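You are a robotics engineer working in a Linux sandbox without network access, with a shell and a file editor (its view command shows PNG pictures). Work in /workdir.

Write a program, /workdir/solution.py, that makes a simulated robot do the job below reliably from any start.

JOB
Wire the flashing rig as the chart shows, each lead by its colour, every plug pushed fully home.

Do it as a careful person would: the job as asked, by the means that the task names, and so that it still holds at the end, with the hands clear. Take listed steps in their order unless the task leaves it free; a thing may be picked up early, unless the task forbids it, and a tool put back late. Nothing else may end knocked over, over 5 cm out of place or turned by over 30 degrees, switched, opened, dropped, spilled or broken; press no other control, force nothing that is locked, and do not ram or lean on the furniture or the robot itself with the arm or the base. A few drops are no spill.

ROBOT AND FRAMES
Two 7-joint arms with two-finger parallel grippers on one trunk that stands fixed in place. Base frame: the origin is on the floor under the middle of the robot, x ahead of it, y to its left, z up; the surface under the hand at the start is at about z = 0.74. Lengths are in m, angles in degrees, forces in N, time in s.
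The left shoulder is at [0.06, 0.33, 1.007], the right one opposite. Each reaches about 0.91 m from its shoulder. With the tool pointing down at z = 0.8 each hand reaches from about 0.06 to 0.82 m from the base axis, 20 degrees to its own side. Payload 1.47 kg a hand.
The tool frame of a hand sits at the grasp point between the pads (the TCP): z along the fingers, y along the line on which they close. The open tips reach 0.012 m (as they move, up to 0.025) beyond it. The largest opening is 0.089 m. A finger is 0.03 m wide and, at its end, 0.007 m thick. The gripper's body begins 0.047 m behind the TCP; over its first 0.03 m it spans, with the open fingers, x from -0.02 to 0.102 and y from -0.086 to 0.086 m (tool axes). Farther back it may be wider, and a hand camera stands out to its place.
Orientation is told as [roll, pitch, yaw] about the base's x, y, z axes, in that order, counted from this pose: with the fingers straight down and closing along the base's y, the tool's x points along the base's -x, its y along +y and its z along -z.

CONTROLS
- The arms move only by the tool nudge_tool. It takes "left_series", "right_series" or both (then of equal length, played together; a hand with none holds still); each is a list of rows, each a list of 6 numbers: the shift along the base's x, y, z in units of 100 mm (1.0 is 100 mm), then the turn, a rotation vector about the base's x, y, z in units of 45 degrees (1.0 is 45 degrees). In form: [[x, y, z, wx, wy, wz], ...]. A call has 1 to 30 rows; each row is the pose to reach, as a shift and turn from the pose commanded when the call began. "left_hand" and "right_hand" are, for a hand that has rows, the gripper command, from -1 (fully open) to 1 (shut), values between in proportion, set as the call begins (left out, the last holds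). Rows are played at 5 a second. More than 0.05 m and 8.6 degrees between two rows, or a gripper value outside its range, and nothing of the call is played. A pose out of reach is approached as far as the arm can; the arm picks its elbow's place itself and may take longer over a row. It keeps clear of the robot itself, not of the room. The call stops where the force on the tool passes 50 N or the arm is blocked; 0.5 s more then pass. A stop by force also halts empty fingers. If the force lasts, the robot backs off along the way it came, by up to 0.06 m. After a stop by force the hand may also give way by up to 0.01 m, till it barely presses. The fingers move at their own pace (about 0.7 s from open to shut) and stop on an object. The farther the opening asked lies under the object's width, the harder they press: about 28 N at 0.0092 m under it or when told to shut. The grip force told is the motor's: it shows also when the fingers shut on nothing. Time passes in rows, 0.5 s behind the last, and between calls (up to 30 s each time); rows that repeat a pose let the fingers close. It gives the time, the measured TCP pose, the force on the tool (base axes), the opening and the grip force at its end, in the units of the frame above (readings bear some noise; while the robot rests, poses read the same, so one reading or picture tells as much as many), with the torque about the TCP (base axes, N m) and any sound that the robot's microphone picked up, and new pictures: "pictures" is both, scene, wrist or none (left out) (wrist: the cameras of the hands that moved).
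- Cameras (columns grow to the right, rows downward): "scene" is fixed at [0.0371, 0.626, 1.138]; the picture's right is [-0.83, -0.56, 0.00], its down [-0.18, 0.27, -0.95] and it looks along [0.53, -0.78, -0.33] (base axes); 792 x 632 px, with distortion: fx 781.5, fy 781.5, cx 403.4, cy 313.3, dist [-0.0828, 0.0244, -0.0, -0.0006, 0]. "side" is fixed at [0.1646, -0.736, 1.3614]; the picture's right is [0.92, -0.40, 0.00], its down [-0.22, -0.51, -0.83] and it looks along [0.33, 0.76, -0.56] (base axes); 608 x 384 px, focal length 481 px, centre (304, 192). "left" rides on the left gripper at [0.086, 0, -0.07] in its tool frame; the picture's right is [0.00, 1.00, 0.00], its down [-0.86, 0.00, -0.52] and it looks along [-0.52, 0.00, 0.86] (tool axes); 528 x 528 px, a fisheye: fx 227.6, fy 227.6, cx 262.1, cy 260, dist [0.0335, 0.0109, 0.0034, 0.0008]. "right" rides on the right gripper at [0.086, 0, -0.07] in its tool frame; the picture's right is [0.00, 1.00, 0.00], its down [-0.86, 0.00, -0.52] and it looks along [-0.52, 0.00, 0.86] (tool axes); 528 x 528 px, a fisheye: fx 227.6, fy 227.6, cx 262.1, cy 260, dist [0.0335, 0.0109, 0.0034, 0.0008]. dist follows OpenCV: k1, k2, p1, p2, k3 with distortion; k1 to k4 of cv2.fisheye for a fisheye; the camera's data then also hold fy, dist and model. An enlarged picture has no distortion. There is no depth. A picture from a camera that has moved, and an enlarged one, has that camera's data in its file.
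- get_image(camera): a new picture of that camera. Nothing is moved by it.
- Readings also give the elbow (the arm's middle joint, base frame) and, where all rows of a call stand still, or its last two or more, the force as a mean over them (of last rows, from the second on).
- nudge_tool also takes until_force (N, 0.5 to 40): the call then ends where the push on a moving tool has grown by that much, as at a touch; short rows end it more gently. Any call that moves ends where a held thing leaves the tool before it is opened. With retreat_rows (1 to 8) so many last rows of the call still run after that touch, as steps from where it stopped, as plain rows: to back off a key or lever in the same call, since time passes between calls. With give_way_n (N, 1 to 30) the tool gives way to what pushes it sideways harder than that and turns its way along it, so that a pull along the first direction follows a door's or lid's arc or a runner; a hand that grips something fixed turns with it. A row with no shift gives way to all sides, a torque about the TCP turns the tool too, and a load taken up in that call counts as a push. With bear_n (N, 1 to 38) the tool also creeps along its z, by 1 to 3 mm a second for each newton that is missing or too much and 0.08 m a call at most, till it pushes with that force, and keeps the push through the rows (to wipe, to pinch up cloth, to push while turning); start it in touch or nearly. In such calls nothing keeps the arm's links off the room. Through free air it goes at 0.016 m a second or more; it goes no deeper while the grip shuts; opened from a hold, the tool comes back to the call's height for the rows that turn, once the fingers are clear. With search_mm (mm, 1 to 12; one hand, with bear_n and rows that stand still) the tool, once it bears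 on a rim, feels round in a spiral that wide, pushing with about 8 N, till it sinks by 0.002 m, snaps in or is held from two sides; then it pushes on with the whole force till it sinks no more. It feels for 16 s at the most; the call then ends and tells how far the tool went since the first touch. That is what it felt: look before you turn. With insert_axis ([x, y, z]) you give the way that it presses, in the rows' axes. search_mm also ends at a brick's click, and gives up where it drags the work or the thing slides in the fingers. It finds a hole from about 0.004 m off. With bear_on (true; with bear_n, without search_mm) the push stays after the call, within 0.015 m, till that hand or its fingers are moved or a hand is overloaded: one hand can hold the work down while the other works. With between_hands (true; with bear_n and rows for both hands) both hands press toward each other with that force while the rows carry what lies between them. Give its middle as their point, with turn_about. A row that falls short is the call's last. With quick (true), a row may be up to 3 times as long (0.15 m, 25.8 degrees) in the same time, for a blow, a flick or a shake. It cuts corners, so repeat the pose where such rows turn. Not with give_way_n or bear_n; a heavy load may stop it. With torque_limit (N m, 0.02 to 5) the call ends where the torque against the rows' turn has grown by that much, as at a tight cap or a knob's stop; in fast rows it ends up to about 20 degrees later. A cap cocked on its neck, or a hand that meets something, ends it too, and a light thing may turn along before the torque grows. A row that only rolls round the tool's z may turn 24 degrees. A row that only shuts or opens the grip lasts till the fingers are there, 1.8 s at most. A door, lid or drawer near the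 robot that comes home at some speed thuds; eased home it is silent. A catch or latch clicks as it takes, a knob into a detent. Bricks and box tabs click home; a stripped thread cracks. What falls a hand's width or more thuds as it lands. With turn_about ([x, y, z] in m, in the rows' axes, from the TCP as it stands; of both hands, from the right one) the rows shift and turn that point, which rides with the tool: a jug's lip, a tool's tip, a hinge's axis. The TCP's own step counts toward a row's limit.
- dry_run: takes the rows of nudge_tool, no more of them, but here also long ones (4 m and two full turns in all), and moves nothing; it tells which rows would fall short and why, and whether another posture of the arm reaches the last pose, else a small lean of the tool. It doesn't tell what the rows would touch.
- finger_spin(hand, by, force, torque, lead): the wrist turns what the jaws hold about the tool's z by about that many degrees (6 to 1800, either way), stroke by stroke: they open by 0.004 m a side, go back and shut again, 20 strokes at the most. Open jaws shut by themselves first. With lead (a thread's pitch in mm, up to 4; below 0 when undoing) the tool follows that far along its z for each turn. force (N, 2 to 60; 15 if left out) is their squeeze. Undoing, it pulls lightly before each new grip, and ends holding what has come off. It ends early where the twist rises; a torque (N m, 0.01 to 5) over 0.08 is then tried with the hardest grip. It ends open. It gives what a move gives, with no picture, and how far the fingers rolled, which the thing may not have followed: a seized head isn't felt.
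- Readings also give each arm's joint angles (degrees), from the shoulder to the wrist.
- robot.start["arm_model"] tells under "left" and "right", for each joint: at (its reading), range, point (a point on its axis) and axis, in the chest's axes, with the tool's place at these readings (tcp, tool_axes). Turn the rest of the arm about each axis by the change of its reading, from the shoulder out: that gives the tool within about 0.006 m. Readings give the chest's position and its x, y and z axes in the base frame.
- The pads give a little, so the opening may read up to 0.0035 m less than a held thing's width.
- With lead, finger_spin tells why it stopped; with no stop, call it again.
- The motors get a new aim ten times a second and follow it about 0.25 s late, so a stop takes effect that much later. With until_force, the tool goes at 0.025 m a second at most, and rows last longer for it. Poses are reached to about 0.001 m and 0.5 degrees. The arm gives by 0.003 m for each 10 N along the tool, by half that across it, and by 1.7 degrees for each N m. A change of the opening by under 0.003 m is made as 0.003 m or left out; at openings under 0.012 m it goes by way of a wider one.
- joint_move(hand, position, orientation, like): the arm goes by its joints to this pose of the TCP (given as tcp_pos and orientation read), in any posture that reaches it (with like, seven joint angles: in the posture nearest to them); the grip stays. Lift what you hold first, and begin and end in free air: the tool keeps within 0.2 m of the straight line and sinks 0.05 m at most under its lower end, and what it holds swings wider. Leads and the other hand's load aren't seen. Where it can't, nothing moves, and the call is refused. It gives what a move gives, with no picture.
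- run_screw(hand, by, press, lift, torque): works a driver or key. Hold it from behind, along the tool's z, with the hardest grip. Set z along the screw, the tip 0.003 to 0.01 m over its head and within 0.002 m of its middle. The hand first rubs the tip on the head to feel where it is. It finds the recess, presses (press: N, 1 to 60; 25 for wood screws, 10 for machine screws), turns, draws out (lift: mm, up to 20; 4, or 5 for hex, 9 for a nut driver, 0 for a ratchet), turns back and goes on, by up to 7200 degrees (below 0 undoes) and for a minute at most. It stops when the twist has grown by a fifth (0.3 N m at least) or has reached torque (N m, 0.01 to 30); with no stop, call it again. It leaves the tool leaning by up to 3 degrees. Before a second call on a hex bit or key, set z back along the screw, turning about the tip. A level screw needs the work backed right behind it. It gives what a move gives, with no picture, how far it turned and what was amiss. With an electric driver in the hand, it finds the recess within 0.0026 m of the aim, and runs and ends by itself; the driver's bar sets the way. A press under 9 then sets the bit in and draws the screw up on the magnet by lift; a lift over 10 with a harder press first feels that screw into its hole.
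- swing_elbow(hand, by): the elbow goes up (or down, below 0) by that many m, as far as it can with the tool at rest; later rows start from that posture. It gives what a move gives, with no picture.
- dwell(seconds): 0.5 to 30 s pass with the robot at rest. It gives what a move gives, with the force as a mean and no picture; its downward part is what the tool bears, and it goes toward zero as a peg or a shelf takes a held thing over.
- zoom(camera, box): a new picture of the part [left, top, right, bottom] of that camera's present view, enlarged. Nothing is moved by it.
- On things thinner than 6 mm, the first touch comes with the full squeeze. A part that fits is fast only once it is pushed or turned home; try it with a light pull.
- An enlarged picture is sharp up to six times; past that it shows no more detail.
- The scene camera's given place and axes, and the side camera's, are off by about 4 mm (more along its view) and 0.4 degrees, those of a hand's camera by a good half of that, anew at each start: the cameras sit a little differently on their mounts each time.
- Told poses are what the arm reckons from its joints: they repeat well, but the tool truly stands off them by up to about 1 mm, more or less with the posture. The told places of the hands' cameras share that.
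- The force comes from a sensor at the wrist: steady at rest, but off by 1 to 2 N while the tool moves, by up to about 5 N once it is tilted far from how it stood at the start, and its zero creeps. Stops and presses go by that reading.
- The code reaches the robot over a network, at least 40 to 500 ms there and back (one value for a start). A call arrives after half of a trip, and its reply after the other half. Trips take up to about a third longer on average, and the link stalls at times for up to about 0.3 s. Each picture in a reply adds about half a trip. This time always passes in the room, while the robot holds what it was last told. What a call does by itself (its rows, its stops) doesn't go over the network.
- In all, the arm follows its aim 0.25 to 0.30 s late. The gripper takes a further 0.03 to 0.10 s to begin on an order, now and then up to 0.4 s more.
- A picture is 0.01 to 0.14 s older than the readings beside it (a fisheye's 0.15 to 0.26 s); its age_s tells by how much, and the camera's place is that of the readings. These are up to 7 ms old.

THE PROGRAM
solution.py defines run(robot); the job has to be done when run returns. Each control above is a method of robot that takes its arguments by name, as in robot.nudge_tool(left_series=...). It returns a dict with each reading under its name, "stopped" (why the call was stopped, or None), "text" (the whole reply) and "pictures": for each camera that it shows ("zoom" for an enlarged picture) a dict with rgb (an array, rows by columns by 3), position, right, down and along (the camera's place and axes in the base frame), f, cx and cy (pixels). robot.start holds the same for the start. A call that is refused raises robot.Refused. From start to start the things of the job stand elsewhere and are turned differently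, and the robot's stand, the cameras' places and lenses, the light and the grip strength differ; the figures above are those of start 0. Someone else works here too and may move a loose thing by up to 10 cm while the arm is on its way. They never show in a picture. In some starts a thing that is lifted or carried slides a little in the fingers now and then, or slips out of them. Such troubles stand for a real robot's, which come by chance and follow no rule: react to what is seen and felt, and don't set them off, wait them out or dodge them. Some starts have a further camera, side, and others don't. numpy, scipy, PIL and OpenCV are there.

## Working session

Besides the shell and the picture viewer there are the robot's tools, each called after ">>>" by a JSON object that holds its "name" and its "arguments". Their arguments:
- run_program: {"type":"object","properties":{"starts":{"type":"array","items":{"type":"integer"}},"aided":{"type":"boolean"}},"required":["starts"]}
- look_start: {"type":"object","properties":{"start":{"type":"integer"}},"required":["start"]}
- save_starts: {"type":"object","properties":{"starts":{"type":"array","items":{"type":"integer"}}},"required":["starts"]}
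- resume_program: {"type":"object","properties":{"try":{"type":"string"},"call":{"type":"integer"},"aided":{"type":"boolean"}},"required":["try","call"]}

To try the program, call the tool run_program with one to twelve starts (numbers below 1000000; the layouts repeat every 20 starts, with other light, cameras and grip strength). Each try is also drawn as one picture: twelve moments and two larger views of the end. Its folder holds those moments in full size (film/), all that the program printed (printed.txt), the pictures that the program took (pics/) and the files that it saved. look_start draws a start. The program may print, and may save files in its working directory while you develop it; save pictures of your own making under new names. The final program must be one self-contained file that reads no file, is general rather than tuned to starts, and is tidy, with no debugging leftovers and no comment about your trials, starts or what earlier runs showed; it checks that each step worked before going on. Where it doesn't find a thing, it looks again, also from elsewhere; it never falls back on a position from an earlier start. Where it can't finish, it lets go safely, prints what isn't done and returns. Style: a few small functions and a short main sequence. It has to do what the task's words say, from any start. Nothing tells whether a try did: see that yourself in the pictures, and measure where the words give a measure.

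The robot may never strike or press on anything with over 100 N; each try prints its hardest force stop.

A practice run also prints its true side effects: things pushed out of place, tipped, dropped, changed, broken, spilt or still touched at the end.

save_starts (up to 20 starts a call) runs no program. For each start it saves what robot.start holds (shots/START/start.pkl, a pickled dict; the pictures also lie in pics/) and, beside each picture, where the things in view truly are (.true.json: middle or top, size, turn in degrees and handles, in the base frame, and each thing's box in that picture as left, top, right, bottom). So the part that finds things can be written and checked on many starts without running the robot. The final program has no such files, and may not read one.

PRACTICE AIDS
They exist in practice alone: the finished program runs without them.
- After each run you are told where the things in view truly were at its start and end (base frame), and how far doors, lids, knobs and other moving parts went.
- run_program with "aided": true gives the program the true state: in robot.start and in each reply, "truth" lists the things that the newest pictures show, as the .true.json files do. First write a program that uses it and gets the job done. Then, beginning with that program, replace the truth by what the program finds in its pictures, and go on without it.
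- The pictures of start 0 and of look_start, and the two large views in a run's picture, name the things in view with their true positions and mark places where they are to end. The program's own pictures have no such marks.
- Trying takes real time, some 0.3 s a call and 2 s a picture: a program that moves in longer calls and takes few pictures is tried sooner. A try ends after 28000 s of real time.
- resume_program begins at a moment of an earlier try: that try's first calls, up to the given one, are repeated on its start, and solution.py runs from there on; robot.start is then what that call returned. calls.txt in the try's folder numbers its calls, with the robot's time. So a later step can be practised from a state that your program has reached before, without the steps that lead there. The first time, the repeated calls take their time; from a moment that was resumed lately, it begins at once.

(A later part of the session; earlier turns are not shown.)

View /workdir/tmp/scene_0.png

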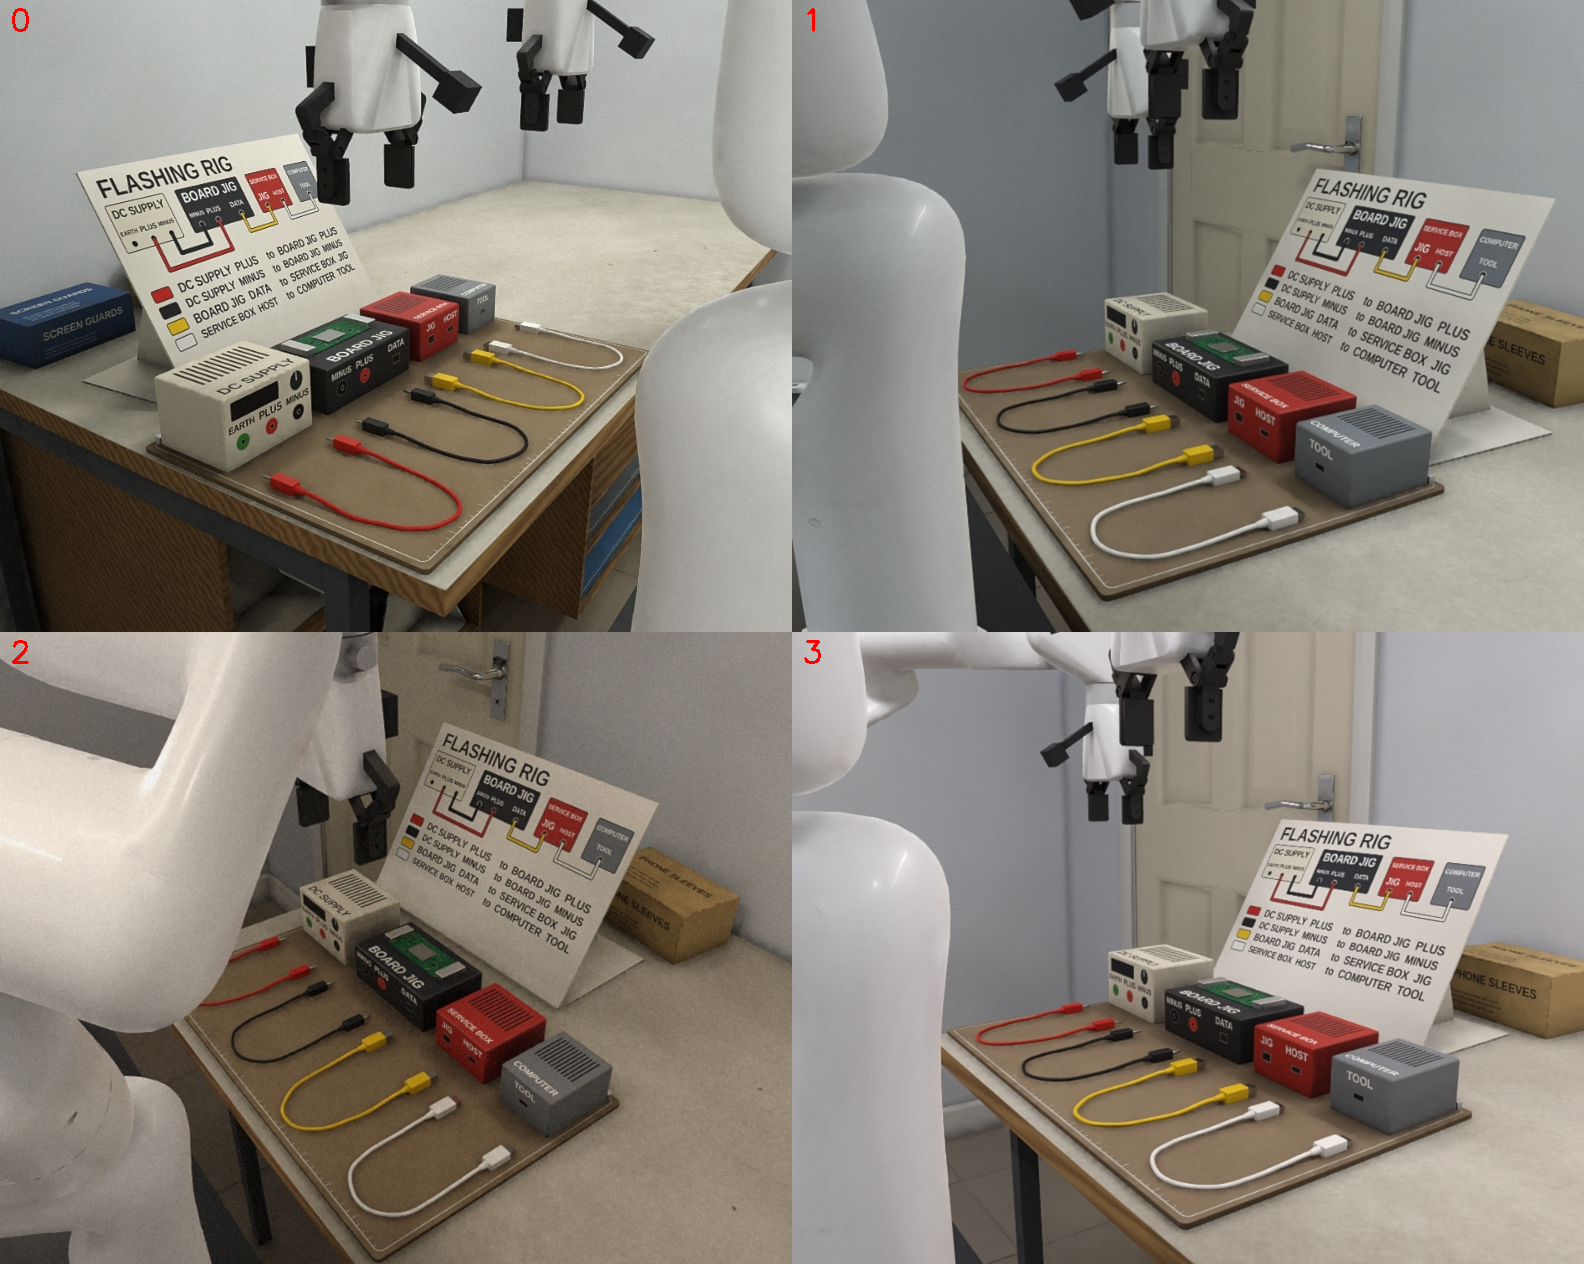

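View /workdir/tmp/scene_1.png

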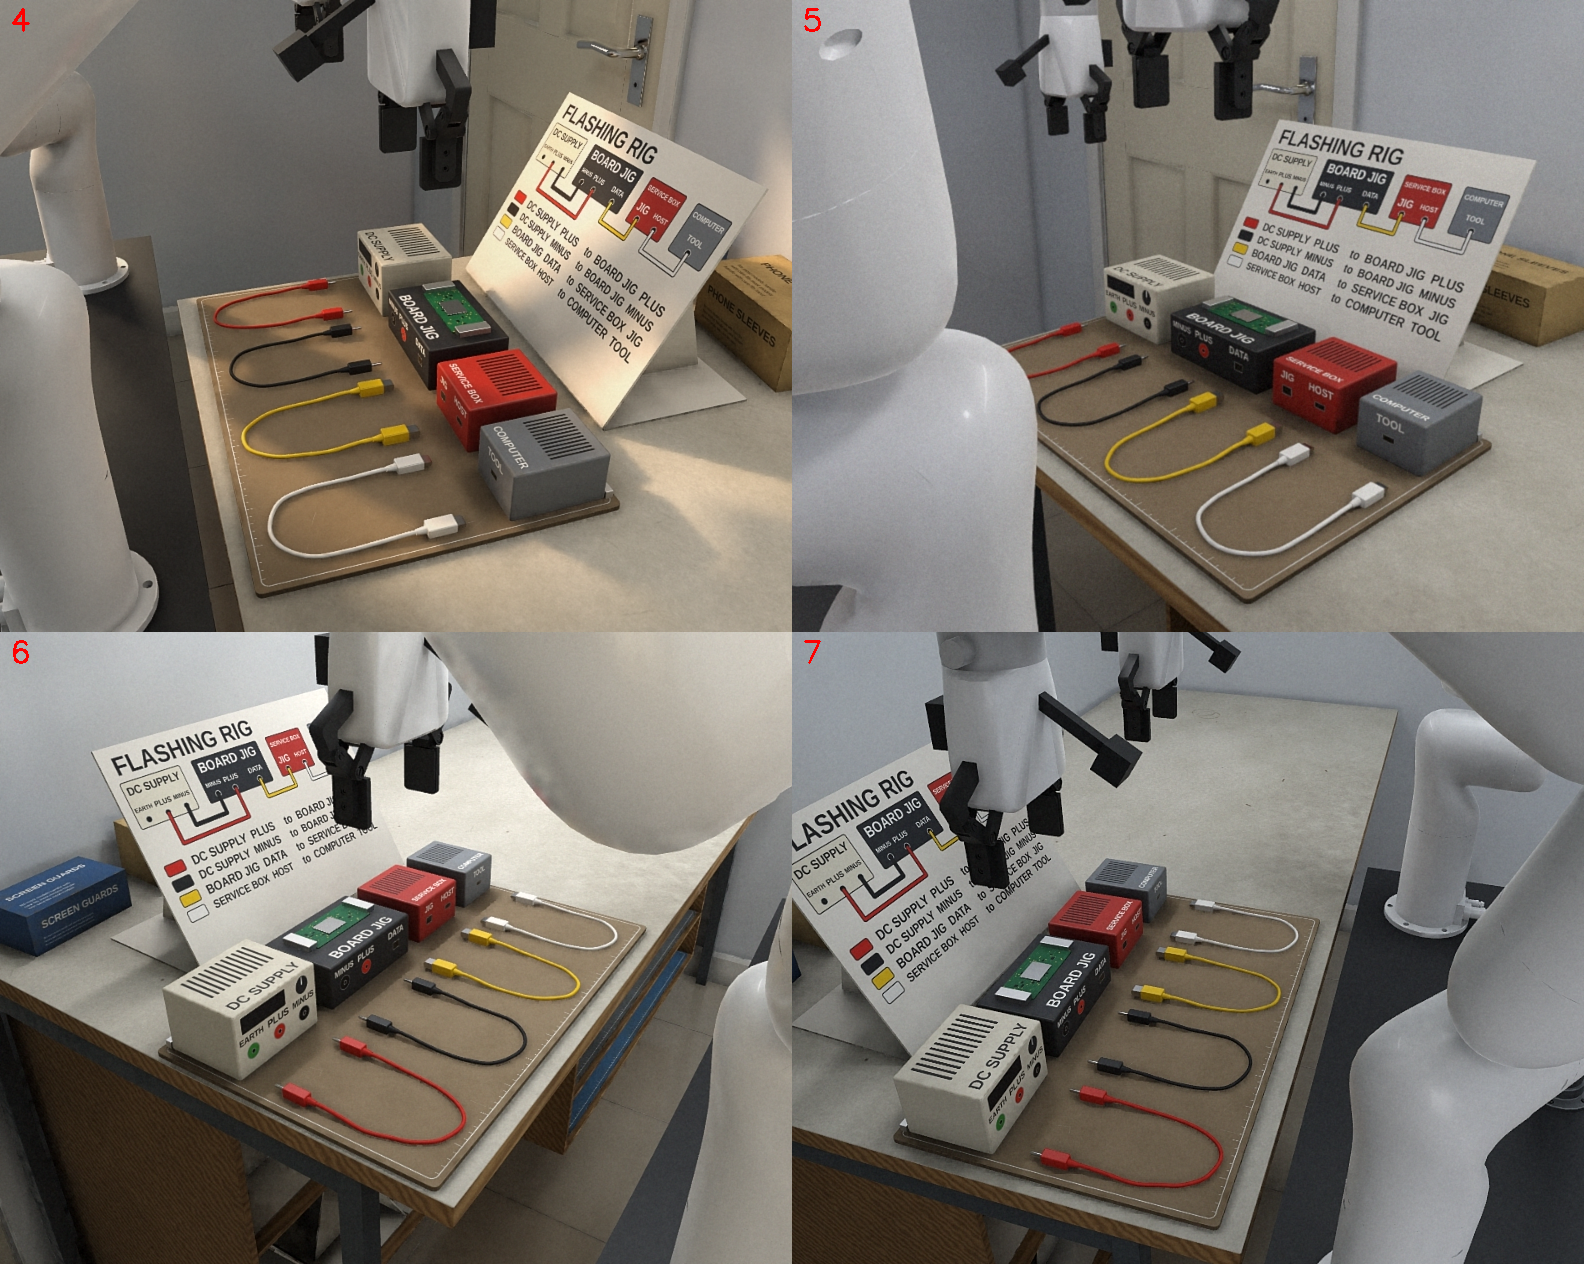

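View /workdir/tmp/scene_2.png

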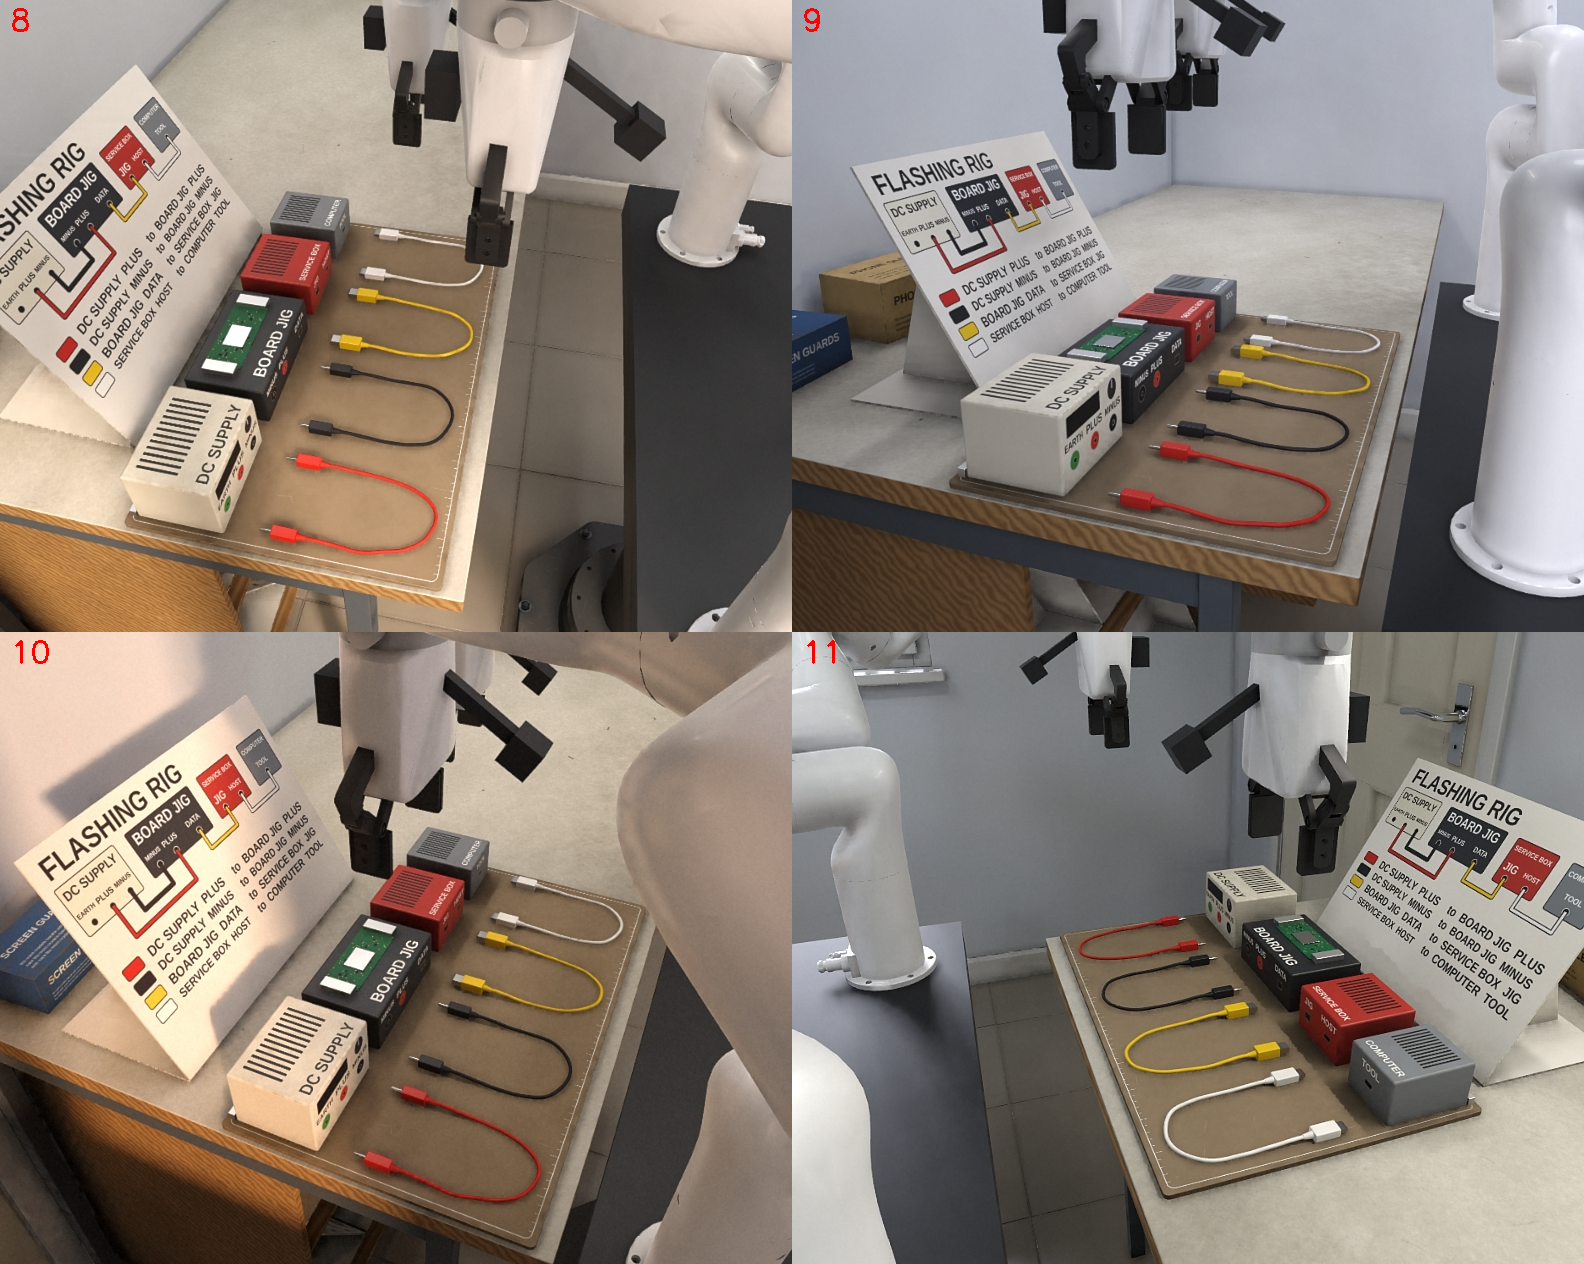

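View /workdir/tmp/scene_3.png

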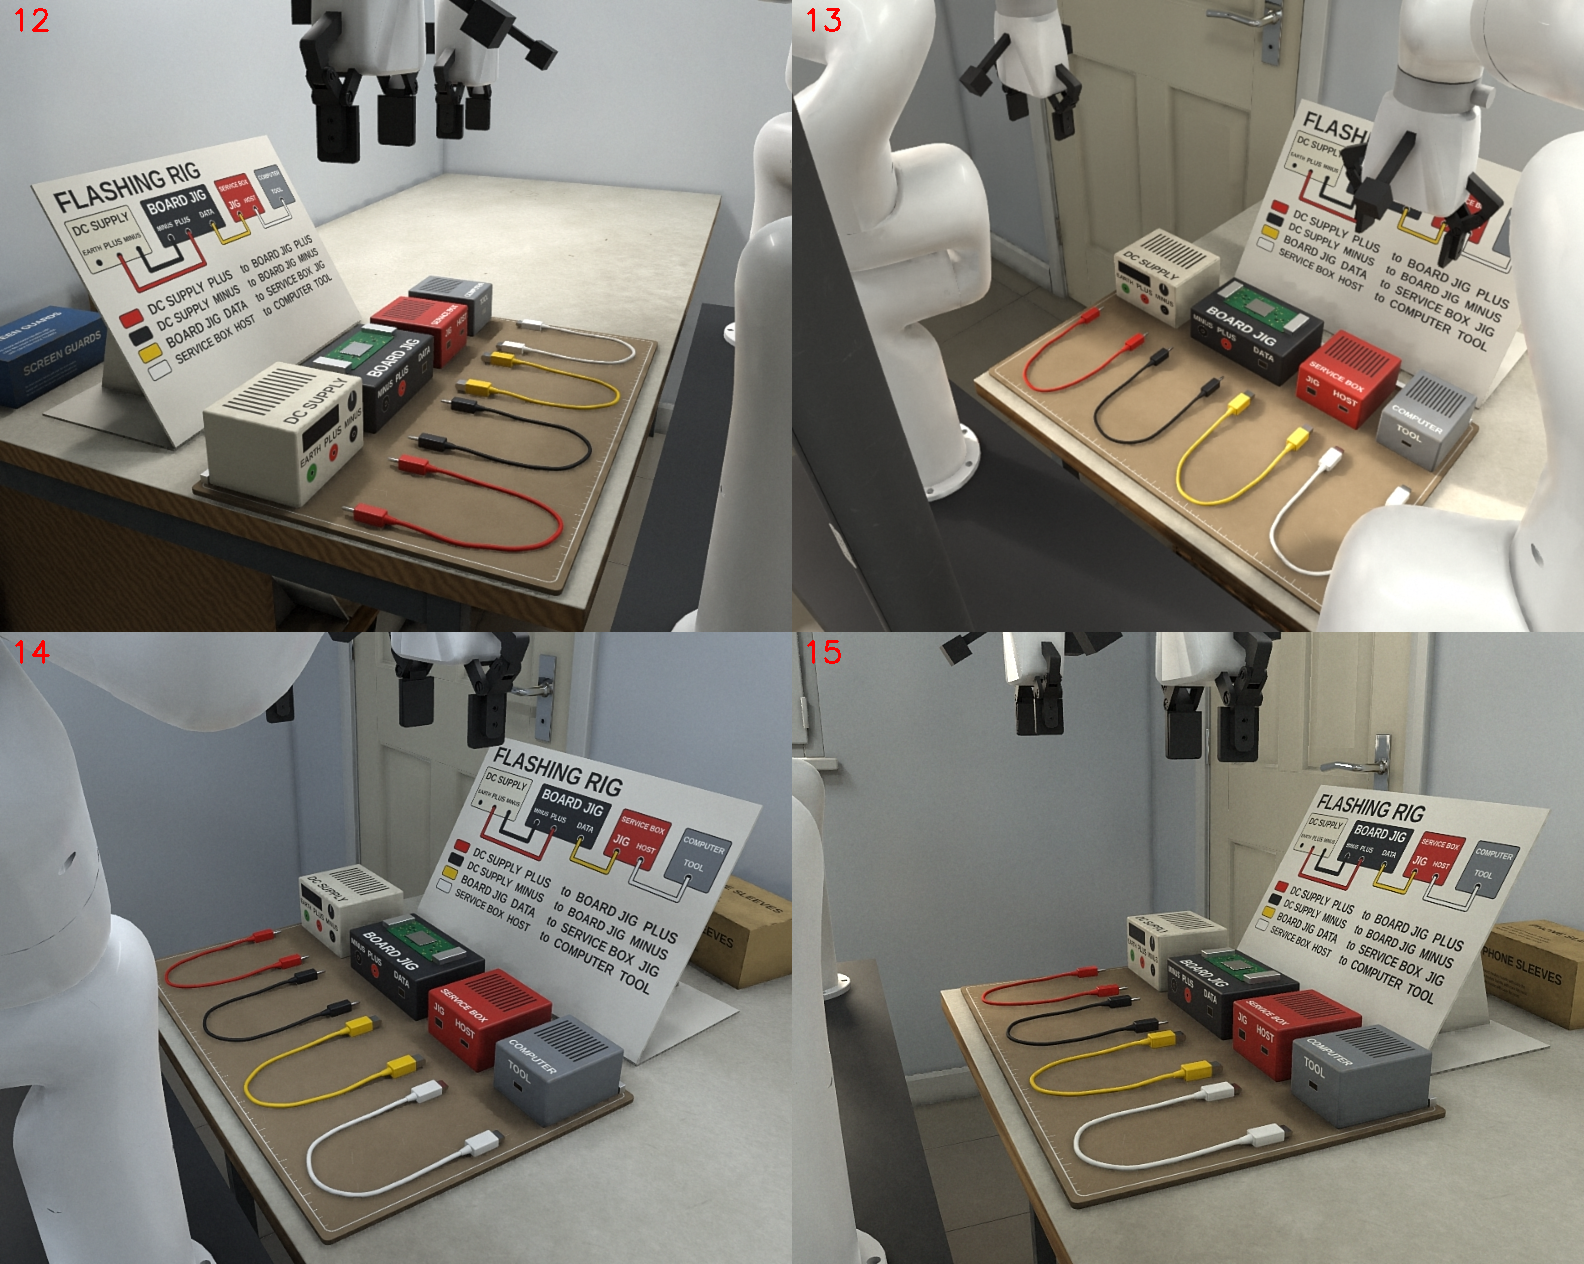

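View /workdir/tmp/scene_4.png

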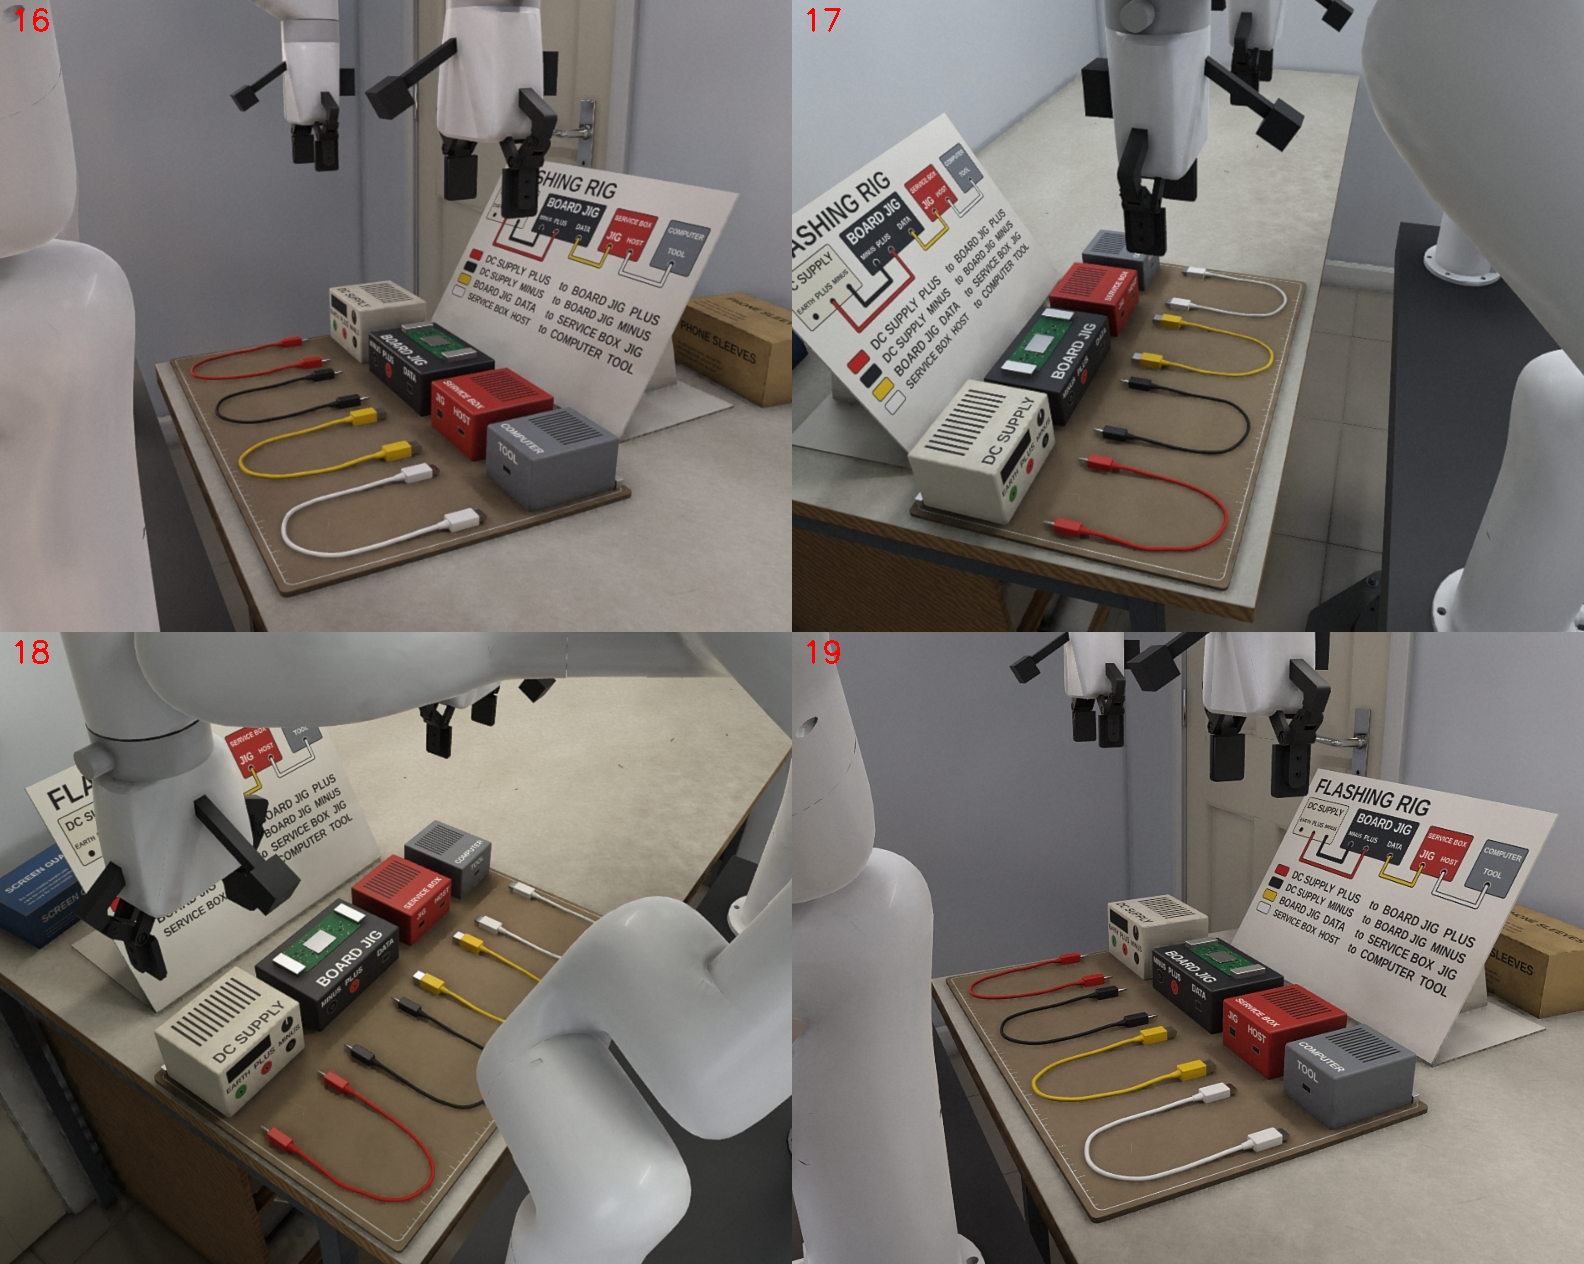

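```bash
cd /workdir; python3 -c "
import json,glob,pickle,numpy as np
for s in range(20):
    T={}
    for f in sorted(glob.glob(f'shots/{s}/pics/*.true.json')):
        for t in json.load(open(f))['things']:
            T[(t['name'],tuple(t['centre']))]=t
    d=pickle.load(open(f'shots/{s}/start.pkl','rb'))
    print('---',s,list(d['pictures']),d['left_tcp_pos'],d['left_orientation'],d['right_tcp_pos'],d['right_orientation'],d['chest position'], d['arm_model']['left']['point'][0])
    if s<1:
      for k,t in sorted(T.items()):
        print('  ',{a:b for a,b in t.items() if a!='box'})
    else:
      m=[t for k,t in T.items() if 'mat' in k[0]][0]
      a=np.radians(m['yaw']+90);R=np.array([[np.cos(a),np.sin(a)],[-np.sin(a),np.cos(a)]])
      print('  mat',m['centre'],m['yaw'],m['size'])
      print('  ',' | '.join(k[0][:3]+k[0].split()[-1][0]+str((R@(np.array(t['centre'][:2])-m['centre'][:2])*1000).round().astype(int))+str(round(t.get('yaw',m['yaw'])-m['yaw'])) for k,t in sorted(T.items()) if 'lead' not in k[0] and 'mat' not in k[0]))
"
```

```text
--- 0 ['scene', 'right', 'left', 'side'] [0.4568, 0.0749, 1.019] [0.0, 0.0, 0.0] [0.41, -0.214, 1.0591] [0.2, 0.0, 0.0] [0.0, -0.0001, 1.0072] [0.06, 0.33, 0.0]
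   {'name': 'bench supply', 'centre': [0.592, 0.13, 0.785], 'size': [0.125, 0.1, 0.078], 'yaw': -90.0, 'tilt': 0, 'foot_top_z': [0.746, 0.824]}
   {'name': 'black lead', 'centre': [0.384, -0.005, 0.749], 'corners': [[0.343, 0.029, 0.748], [0.343, -0.038, 0.748], [0.456, -0.051, 0.752], [0.456, 0.041, 0.752]], 'top_z': 0.752}
   {'name': 'black plug', 'centre': [0.48, -0.051, 0.752], 'size': [0.012, 0.012, 0.052], 'yaw': -90.0, 'tilt': 90, 'foot_top_z': [0.746, 0.758]}
   {'name': 'black plug', 'centre': [0.48, 0.041, 0.752], 'size': [0.012, 0.012, 0.052], 'yaw': -90.0, 'tilt': 90, 'foot_top_z': [0.746, 0.758]}
   {'name': 'board jig', 'centre': [0.592, -0.038, 0.778], 'size': [0.16, 0.1, 0.064], 'yaw': -90.0, 'tilt': 0, 'foot_top_z': [0.746, 0.81]}
   {'name': 'brown work mat', 'centre': [0.48, -0.075, 0.747], 'size': [0.558, 0.349, 0.015], 'yaw': -90.0, 'tilt': 0, 'foot_top_z': [0.74, 0.755]}
   {'name': 'red lead', 'centre': [0.383, 0.135, 0.749], 'corners': [[0.337, 0.161, 0.748], [0.332, 0.111, 0.748], [0.456, 0.089, 0.752], [0.456, 0.181, 0.752]], 'top_z': 0.752}
   {'name': 'red plug', 'centre': [0.48, 0.089, 0.752], 'size': [0.012, 0.012, 0.052], 'yaw': -90.0, 'tilt': 90, 'foot_top_z': [0.746, 0.758]}
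   {'name': 'red plug', 'centre': [0.48, 0.181, 0.752], 'size': [0.012, 0.012, 0.052], 'yaw': -90.0, 'tilt': 90, 'foot_top_z': [0.746, 0.758]}
   {'name': 'service box', 'centre': [0.592, -0.19, 0.774], 'size': [0.095, 0.1, 0.056], 'yaw': -90.0, 'tilt': 0, 'foot_top_z': [0.746, 0.802]}
   {'name': 'white lead', 'centre': [0.384, -0.285, 0.749], 'corners': [[0.343, -0.251, 0.748], [0.343, -0.318, 0.748], [0.456, -0.331, 0.751], [0.456, -0.239, 0.751]], 'top_z': 0.751}
   {'name': 'white plug', 'centre': [0.478, -0.331, 0.751], 'size': [0.016, 0.01, 0.047], 'yaw': -90.0, 'tilt': 90, 'foot_top_z': [0.746, 0.756]}
   {'name': 'white plug', 'centre': [0.478, -0.239, 0.751], 'size': [0.016, 0.01, 0.047], 'yaw': -90.0, 'tilt': 90, 'foot_top_z': [0.746, 0.756]}
   {'name': 'yellow lead', 'centre': [0.384, -0.145, 0.749], 'corners': [[0.334, -0.123, 0.748], [0.333, -0.168, 0.748], [0.456, -0.191, 0.752], [0.456, -0.099, 0.752]], 'top_z': 0.753}
   {'name': 'yellow plug', 'centre': [0.48, -0.191, 0.752], 'size': [0.015, 0.013, 0.051], 'yaw': -90.0, 'tilt': 90, 'foot_top_z': [0.746, 0.759]}
   {'name': 'yellow plug', 'centre': [0.48, -0.099, 0.752], 'size': [0.015, 0.013, 0.051], 'yaw': -90.0, 'tilt': 90, 'foot_top_z': [0.746, 0.759]}
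--- 1 ['scene', 'right', 'left', 'side'] [0.4463, 0.1217, 1.0294] [0.1, 0.1, 0.1] [0.3598, -0.1531, 1.0906] [0.0, 0.0, 0.1] [0.0002, -0.0, 1.0072] [0.06, 0.33, 0.0]
  mat [0.38, -0.025, 0.747] -90.0 [0.558, 0.349, 0.015]
   bens[112 205]0 | blap[ 0 24]0 | blap[  0 116]0 | boaj[112  37]0 | redp[  0 164]0 | redp[  0 256]0 | serb[ 112 -115]0 | whip[  -2 -256]0 | whip[  -2 -164]0 | yelp[   0 -116]0 | yelp[  0 -24]0
--- 2 ['scene', 'right', 'left', 'side'] [0.4396, 0.1446, 1.0465] [0.0, 0.0, 0.0] [0.3553, -0.1647, 1.0912] [-0.1, 0.0, 0.0] [0.0001, 0.0001, 1.0069] [0.06, 0.33, 0.0]
  mat [0.426, -0.079, 0.747] -90.0 [0.558, 0.349, 0.015]
   bens[112 205]0 | blap[ 0 24]0 | blap[  0 116]0 | boaj[112  37]0 | redp[  0 164]0 | redp[  0 256]0 | serb[ 112 -115]0 | whip[  -3 -256]0 | whip[  -3 -164]0 | yelp[  -1 -116]0 | yelp[ -1 -24]0
--- 3 ['scene', 'right', 'left', 'side'] [0.5682, 0.3084, 1.0194] [0.0, -0.1, 0.2] [0.3677, -0.1348, 1.1084] [0.0, -0.1, 0.1] [-0.0, 0.0001, 1.007] [0.06, 0.33, 0.0]Traceback (most recent call last):
  File "<string>", line 14, in <module>
    m=[t for k,t in T.items() if 'mat' in k[0]][0]
      ~~~~~~~~~~~~~~~~~~~~~~~~~~~~~~~~~~~~~~~~~^^^
IndexError: list index out of range
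```

```bash
cd /workdir; python3 -c "
import json,glob,pickle,numpy as np
for s in range(20):
    T={}
    for f in sorted(glob.glob(f'shots/{s}/pics/*.true.json')):
        for t in json.load(open(f))['things']:
            T[(t['name'],tuple(t['centre']))]=t
    d=pickle.load(open(f'shots/{s}/start.pkl','rb'))
    print('---',s,len(d['pictures']),d['left_tcp_pos'],d['right_tcp_pos'],d['pictures']['scene']['position'])
    m=[t for k,t in T.items() if 'jig' in k[0]][0]
    a=np.radians(m['yaw']+90);R=np.array([[np.cos(a),np.sin(a)],[-np.sin(a),np.cos(a)]])
    print('  jig',m['centre'],m['yaw'],m['size'])
    print('  ',' '.join(k[0][:3]+k[0].split()[-1][0]+str((R@(np.array(t['centre'][:2])-m['centre'][:2])*1000).round().astype(int).tolist()).replace(' ','')+str(round(t.get('yaw',m['yaw'])-m['yaw'])) for k,t in sorted(T.items()) if 'lead' not in k[0] and 'jig' not in k[0]))
    for k,t in T.items():
        if k[0] not in ('bench supply','board jig','service box','brown work mat') and 'plug' not in k[0] and 'lead' not in k[0]: print(t)
"
```

```text
--- 0 4 [0.4568, 0.0749, 1.019] [0.41, -0.214, 1.0591] [0.0371 0.626  1.138 ]
  jig [0.592, -0.038, 0.778] -90.0 [0.16, 0.1, 0.064]
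   bens[0,168]0 blap[-112,-13]0 blap[-112,79]0 brom[-112,-37]0 redp[-112,127]0 redp[-112,219]0 serb[0,-152]0 whip[-114,-293]0 whip[-114,-201]0 yelp[-112,-153]0 yelp[-112,-61]0
--- 1 4 [0.4463, 0.1217, 1.0294] [0.3598, -0.1531, 1.0906] [ 0.0169 -0.7683  1.086 ]
  jig [0.492, 0.012, 0.778] -90.0 [0.16, 0.1, 0.064]
   bens[0,168]0 blap[-112,-13]0 blap[-112,79]0 brom[-112,-37]0 redp[-112,127]0 redp[-112,219]0 serb[0,-152]0 whip[-114,-293]0 whip[-114,-201]0 yelp[-112,-153]0 yelp[-112,-61]0
--- 2 4 [0.4396, 0.1446, 1.0465] [0.3553, -0.1647, 1.0912] [ 0.0271 -0.7132  1.3905]
  jig [0.538, -0.042, 0.778] -90.0 [0.16, 0.1, 0.064]
   bens[0,168]0 blap[-112,-13]0 blap[-112,79]0 brom[-112,-37]0 redp[-112,127]0 redp[-112,219]0 serb[0,-152]0 whip[-115,-293]0 whip[-115,-201]0 yelp[-113,-153]0 yelp[-113,-61]0
--- 3 4 [0.5682, 0.3084, 1.0194] [0.3677, -0.1348, 1.1084] [ 0.0126 -0.6795  1.0654]
  jig [0.59, 0.061, 0.778] -90.0 [0.16, 0.1, 0.064]
   bens[2,168]0 blap[-112,-12]0 blap[-111,80]0 redp[-110,128]0 redp[-110,220]0 serb[-1,-152]0 whip[-116,-292]0 whip[-116,-200]0 wirc[227,22]0 yelp[-113,-152]0 yelp[-113,-60]0
{'name': 'wiring chart', 'centre': [0.817, 0.083, 0.873], 'size': [0.42, 0.193, 0.265], 'yaw': -90.0, 'tilt': 0, 'foot_top_z': [0.74, 1.005], 'box': [0, 10, 226, 266]}
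--- 4 4 [0.3828, 0.0821, 1.1037] [0.3775, -0.2669, 1.0757] [ 0.1678 -0.8342  1.2646]
  jig [0.494, -0.055, 0.778] -91.0 [0.16, 0.1, 0.064]
   bens[0,168]0 blap[-113,-13]0 blap[-112,79]0 minc[0,-265]0 redp[-112,127]0 redp[-112,219]0 serb[0,-152]0 whip[-115,-293]0 whip[-116,-201]0 yelp[-113,-153]0 yelp[-113,-61]0
{'name': 'mini computer', 'centre': [0.489, -0.32, 0.774], 'size': [0.08, 0.1, 0.056], 'yaw': -91.0, 'tilt': 0, 'foot_top_z': [0.746, 0.802], 'box': [235, 154, 288, 195]}
--- 5 4 [0.5515, 0.3434, 1.0079] [0.3673, -0.1363, 1.1024] [-0.0106 -0.6065  1.1699]
  jig [0.595, 0.051, 0.778] -90.0 [0.16, 0.1, 0.064]
   bens[-1,168]0 blap[-112,78]0 blap[-111,-14]0 brom[-111,-38]0 redp[-113,126]0 redp[-113,218]0 serb[2,-152]0 whip[-112,-294]0 whip[-112,-202]0 yelp[-112,-62]0 yelp[-111,-154]0
--- 6 4 [0.4086, 0.2174, 1.0501] [0.4439, -0.1298, 1.0259] [0.0715 0.7097 1.2501]Traceback (most recent call last):
  File "<string>", line 10, in <module>
    m=[t for k,t in T.items() if 'jig' in k[0]][0]
      ~~~~~~~~~~~~~~~~~~~~~~~~~~~~~~~~~~~~~~~~~^^^
IndexError: list index out of range
```

```bash
cd /workdir; python3 -c "
import json,glob,pickle,numpy as np
for s in range(6,20):
    T={}
    for f in sorted(glob.glob(f'shots/{s}/pics/*.true.json')):
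        for t in json.load(open(f))['things']:
            T[(t['name'],tuple(t['centre']))]=t
    d=pickle.load(open(f'shots/{s}/start.pkl','rb'))
    print('---',s,len(d['pictures']),d['left_tcp_pos'],d['right_tcp_pos'],d['pictures']['scene']['position'])
    m=[t for k,t in T.items() if 'black plug' in k[0]][0]
    a=np.radians(m['yaw']+90);R=np.array([[np.cos(a),np.sin(a)],[-np.sin(a),np.cos(a)]])
    print('  blk',m['centre'],m['yaw'],m['size'])
    print('  ',' '.join(k[0][:3]+k[0].split()[-1][0]+str((R@(np.array(t['centre'][:2])-m['centre'][:2])*1000).round().astype(int).tolist()).replace(' ','')+str(round(t.get('yaw',m['yaw'])-m['yaw'])) for k,t in sorted(T.items()) if 'lead' not in k[0]))
"
```

```text
--- 6 4 [0.4086, 0.2174, 1.0501] [0.4439, -0.1298, 1.0259] [0.0715 0.7097 1.2501]
  blk [0.48, 0.141, 0.752] -90.0 [0.012, 0.012, 0.052]
   bens[112,89]0 blap[0,-92]0 blap[0,0]0 brom[0,-116]0 minc[112,-344]0 redp[0,48]0 redp[0,140]0 serb[112,-231]0 whip[-3,-372]0 whip[-3,-280]0 yelp[-1,-232]0 yelp[-1,-140]0
--- 7 4 [0.4127, 0.2088, 1.0587] [0.4333, -0.1651, 1.054] [0.1084 0.7024 1.3326]
  blk [0.386, 0.13, 0.752] -90.0 [0.012, 0.012, 0.052]
   bens[112,90]0 blap[0,-92]0 blap[0,0]0 boaj[112,-78]0 minc[112,-343]0 redp[0,48]0 redp[0,140]0 serb[112,-230]0 whip[-2,-372]0 whip[-2,-280]0 yelp[-1,-140]0 yelp[0,-232]0
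--- 8 4 [0.3564, 0.1621, 1.1147] [0.4746, -0.1276, 1.0231] [0.3317 0.6264 1.4561]
  blk [0.534, 0.141, 0.752] -90.0 [0.012, 0.012, 0.052]
   blap[0,-92]0 blap[0,0]0 boaj[112,-79]0 brom[0,-116]0 minc[112,-344]0 redp[0,48]0 redp[0,140]0 serb[112,-231]0 whip[-2,-372]0 whip[-2,-280]0 yelp[0,-232]0 yelp[0,-140]0
--- 9 4 [0.3943, 0.3605, 1.0459] [0.4627, 0.0009, 1.0636] [0.1472 0.9144 1.1157]
  blk [0.38, 0.241, 0.752] -90.0 [0.012, 0.012, 0.052]
   bens[112,89]0 blap[0,-92]0 blap[0,0]0 minc[112,-344]0 redp[0,48]0 redp[0,140]0 serb[112,-231]0 whip[-2,-372]0 whip[-2,-280]0 wirc[303,-168]2 yelp[-1,-232]0 yelp[-1,-140]0
--- 10 4 [0.3821, 0.2601, 1.109] [0.458, -0.0697, 1.0254] [0.1783 0.7169 1.4342]
  blk [0.38, 0.191, 0.752] -90.0 [0.012, 0.012, 0.052]
   blap[0,-92]0 blap[0,0]0 boaj[112,-79]0 brom[0,-116]0 minc[112,-344]0 redp[0,48]0 redp[0,140]0 serb[112,-231]0 whip[-2,-372]0 whip[-2,-280]0 yelp[-1,-232]0 yelp[-1,-140]0
--- 11 4 [0.3898, 0.308, 1.0566] [0.4453, -0.1244, 1.0371] [ 0.1804 -0.6416  1.2308]
  blk [0.482, 0.192, 0.752] -90.0 [0.012, 0.012, 0.052]
   bens[112,89]0 blap[-1,-92]0 blap[0,0]0 brom[-1,-116]0 minc[111,-344]0 redp[0,48]0 redp[0,140]0 serb[111,-231]0 whip[-3,-372]0 whip[-3,-280]0 yelp[-1,-232]0 yelp[-1,-140]0
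--- 12 4 [0.3869, 0.2537, 1.0685] [0.4473, -0.1197, 1.0392] [0.1172 0.7869 1.1415]
  blk [0.38, 0.141, 0.752] -90.0 [0.012, 0.012, 0.052]
   bens[112,89]0 blap[0,-92]0 blap[0,0]0 boaj[112,-79]0 minc[112,-344]0 redp[0,48]0 redp[0,140]0 serb[112,-231]0 whip[-2,-372]0 whip[-2,-280]0 yelp[-1,-140]0 yelp[0,-232]0
--- 13 4 [0.4139, 0.4891, 1.0182] [0.4616, -0.0403, 1.0296] [-0.1812 -0.3028  1.4424]
  blk [0.38, 0.241, 0.752] -90.0 [0.012, 0.012, 0.052]
   bens[112,89]0 blap[0,-92]0 blap[0,0]0 minc[112,-344]0 redp[0,48]0 redp[0,140]0 serb[112,-231]0 whip[-3,-372]0 whip[-3,-280]0 wirc[303,-171]-1 yelp[-1,-232]0 yelp[-1,-140]0
--- 14 4 [0.3762, 0.1082, 1.08] [0.3936, -0.2431, 1.1142] [ 0.0234 -0.7741  1.2386]
  blk [0.38, 0.041, 0.752] -90.0 [0.012, 0.012, 0.052]
   bens[112,89]0 blap[0,-92]0 blap[0,0]0 boaj[112,-79]0 minc[112,-344]0 redp[0,48]0 redp[0,140]0 serb[112,-231]0 whip[-2,-372]0 whip[-2,-280]0 yelp[0,-232]0 yelp[0,-140]0
--- 15 4 [0.3616, 0.1498, 1.0883] [0.4051, -0.224, 1.0662] [ 0.1253 -0.7999  1.0779]
  blk [0.432, 0.08, 0.752] -91.0 [0.012, 0.012, 0.052]
   bens[112,89]0 blap[1,-92]0 blap[0,0]0 brom[1,-116]0 minc[114,-344]0 redp[0,48]0 redp[0,140]0 serb[113,-231]0 whip[-1,-372]0 whip[-1,-280]0 yelp[1,-232]0 yelp[0,-140]0
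--- 16 4 [0.4182, 0.2635, 1.0182] [0.4268, -0.1789, 1.0311] [ 0.0862 -0.7341  1.1298]
  blk [0.38, 0.141, 0.752] -90.0 [0.012, 0.012, 0.052]
   bens[112,89]0 blap[0,-92]0 blap[0,0]0 boaj[112,-79]0 minc[112,-344]0 redp[0,48]0 redp[0,140]0 serb[112,-231]0 whip[-2,-372]0 whip[-2,-280]0 yelp[-1,-140]0 yelp[0,-232]0
--- 17 4 [0.399, 0.235, 1.0769] [0.3829, -0.0819, 1.0919] [0.2441 0.7383 1.3433]
  blk [0.486, 0.183, 0.752] -91.0 [0.012, 0.012, 0.052]
   bens[111,90]0 blap[1,-92]0 blap[0,0]0 boaj[112,-78]0 brom[0,-116]0 redp[-1,48]0 redp[0,140]0 serb[113,-230]0 whip[-2,-371]0 whip[-2,-279]0 yelp[0,-232]0 yelp[-1,-139]0
--- 18 4 [0.4, 0.3533, 1.0565] [0.4507, -0.1056, 1.0128] [0.0076 0.6271 1.4614]
  blk [0.38, 0.191, 0.752] -90.0 [0.012, 0.012, 0.052]
   bens[112,89]0 blap[0,-92]0 blap[0,0]0 boaj[112,-79]0 minc[112,-344]0 redp[0,48]0 redp[0,140]0 serb[112,-231]0 whip[-3,-372]0 whip[-3,-280]0 yelp[-1,-232]0 yelp[-1,-140]0
--- 19 4 [0.4193, 0.1947, 1.0636] [0.3954, -0.2399, 1.0654] [ 0.0587 -0.7838  1.1433]
  blk [0.379, 0.078, 0.752] -89.0 [0.012, 0.012, 0.052]
   bens[113,88]0 blap[0,0]0 blap[-1,-92]0 boaj[112,-80]0 minc[111,-345]0 redp[0,140]0 redp[0,48]0 serb[111,-232]0 whip[-3,-280]0 whip[-3,-372]0 yelp[0,-140]0 yelp[-1,-232]0
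```

```bash
cd /workdir; mkdir -p dev; cat > dev/probe1.py <<'EOF'
import numpy as np, pickle
from scipy.spatial.transform import Rotation as Rot

def goto(robot, st, hand, pos, rpy=(0,0,0), grip=None, step=0.03, **kw):
    p=np.array(st[hand+'_tcp_pos']); R=Rot.from_euler('xyz',st[hand+'_orientation'],degrees=True)
    d=np.array(pos)-p; w=(Rot.from_euler('xyz',rpy,degrees=True)*R.inv()).as_rotvec(degrees=True)
    n=int(max(2,np.ceil(np.linalg.norm(d)/step),np.ceil(np.linalg.norm(w)/6)))
    rows=[list(d*10*k/n)+list(w/45*k/n) for k in range(1,n+1)]
    rows+= [rows[-1]]*2
    a={hand+'_series':rows}
    if grip is not None: a[hand+'_hand']=grip
    a.update(kw)
    return robot.nudge_tool(**a)

def run(robot):
    st=robot.start
    print(st.get('truth'))
    log=[]
    def z(cam,box):
        r=robot.zoom(camera=cam,box=box); log.append(r)
        p=r['pictures']['zoom']; print(cam,box,{k:(v if k!='rgb' else v.shape) for k,v in p.items()})
    st=goto(robot,st,'right',(0.40,-0.35,1.05))
    st=goto(robot,st,'left',(0.47,0.13,0.86),pictures='both'); log.append(st)
    print(st['text'])
    z('left',[174,150,350,326])
    z('left',[88,88,440,440])
    st=goto(robot,st,'left',(0.50,0.13,0.81),grip=0.5,pictures='both'); log.append(st)
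    z('left',[174,200,350,376])
    z('scene',[200,200,464,464])
    st=goto(robot,st,'left',(0.50,-0.0,0.81),pictures='both'); log.append(st)
    z('left',[130,200,350,376])
    st=goto(robot,st,'left',(0.45,0.2,1.0),pictures='none')
    st=goto(robot,st,'right',(0.47,-0.2,0.86),grip=0.5,pictures='both'); log.append(st)
    z('right',[174,150,350,326])
    st=goto(robot,st,'right',(0.50,-0.2,0.81),pictures='both'); log.append(st)
    z('right',[174,200,350,376])
    z('side',[260,130,460,330])
    pickle.dump(log,open('log.pkl','wb'))
EOF
cp dev/probe1.py solution.py
```

```text
(no output)
```

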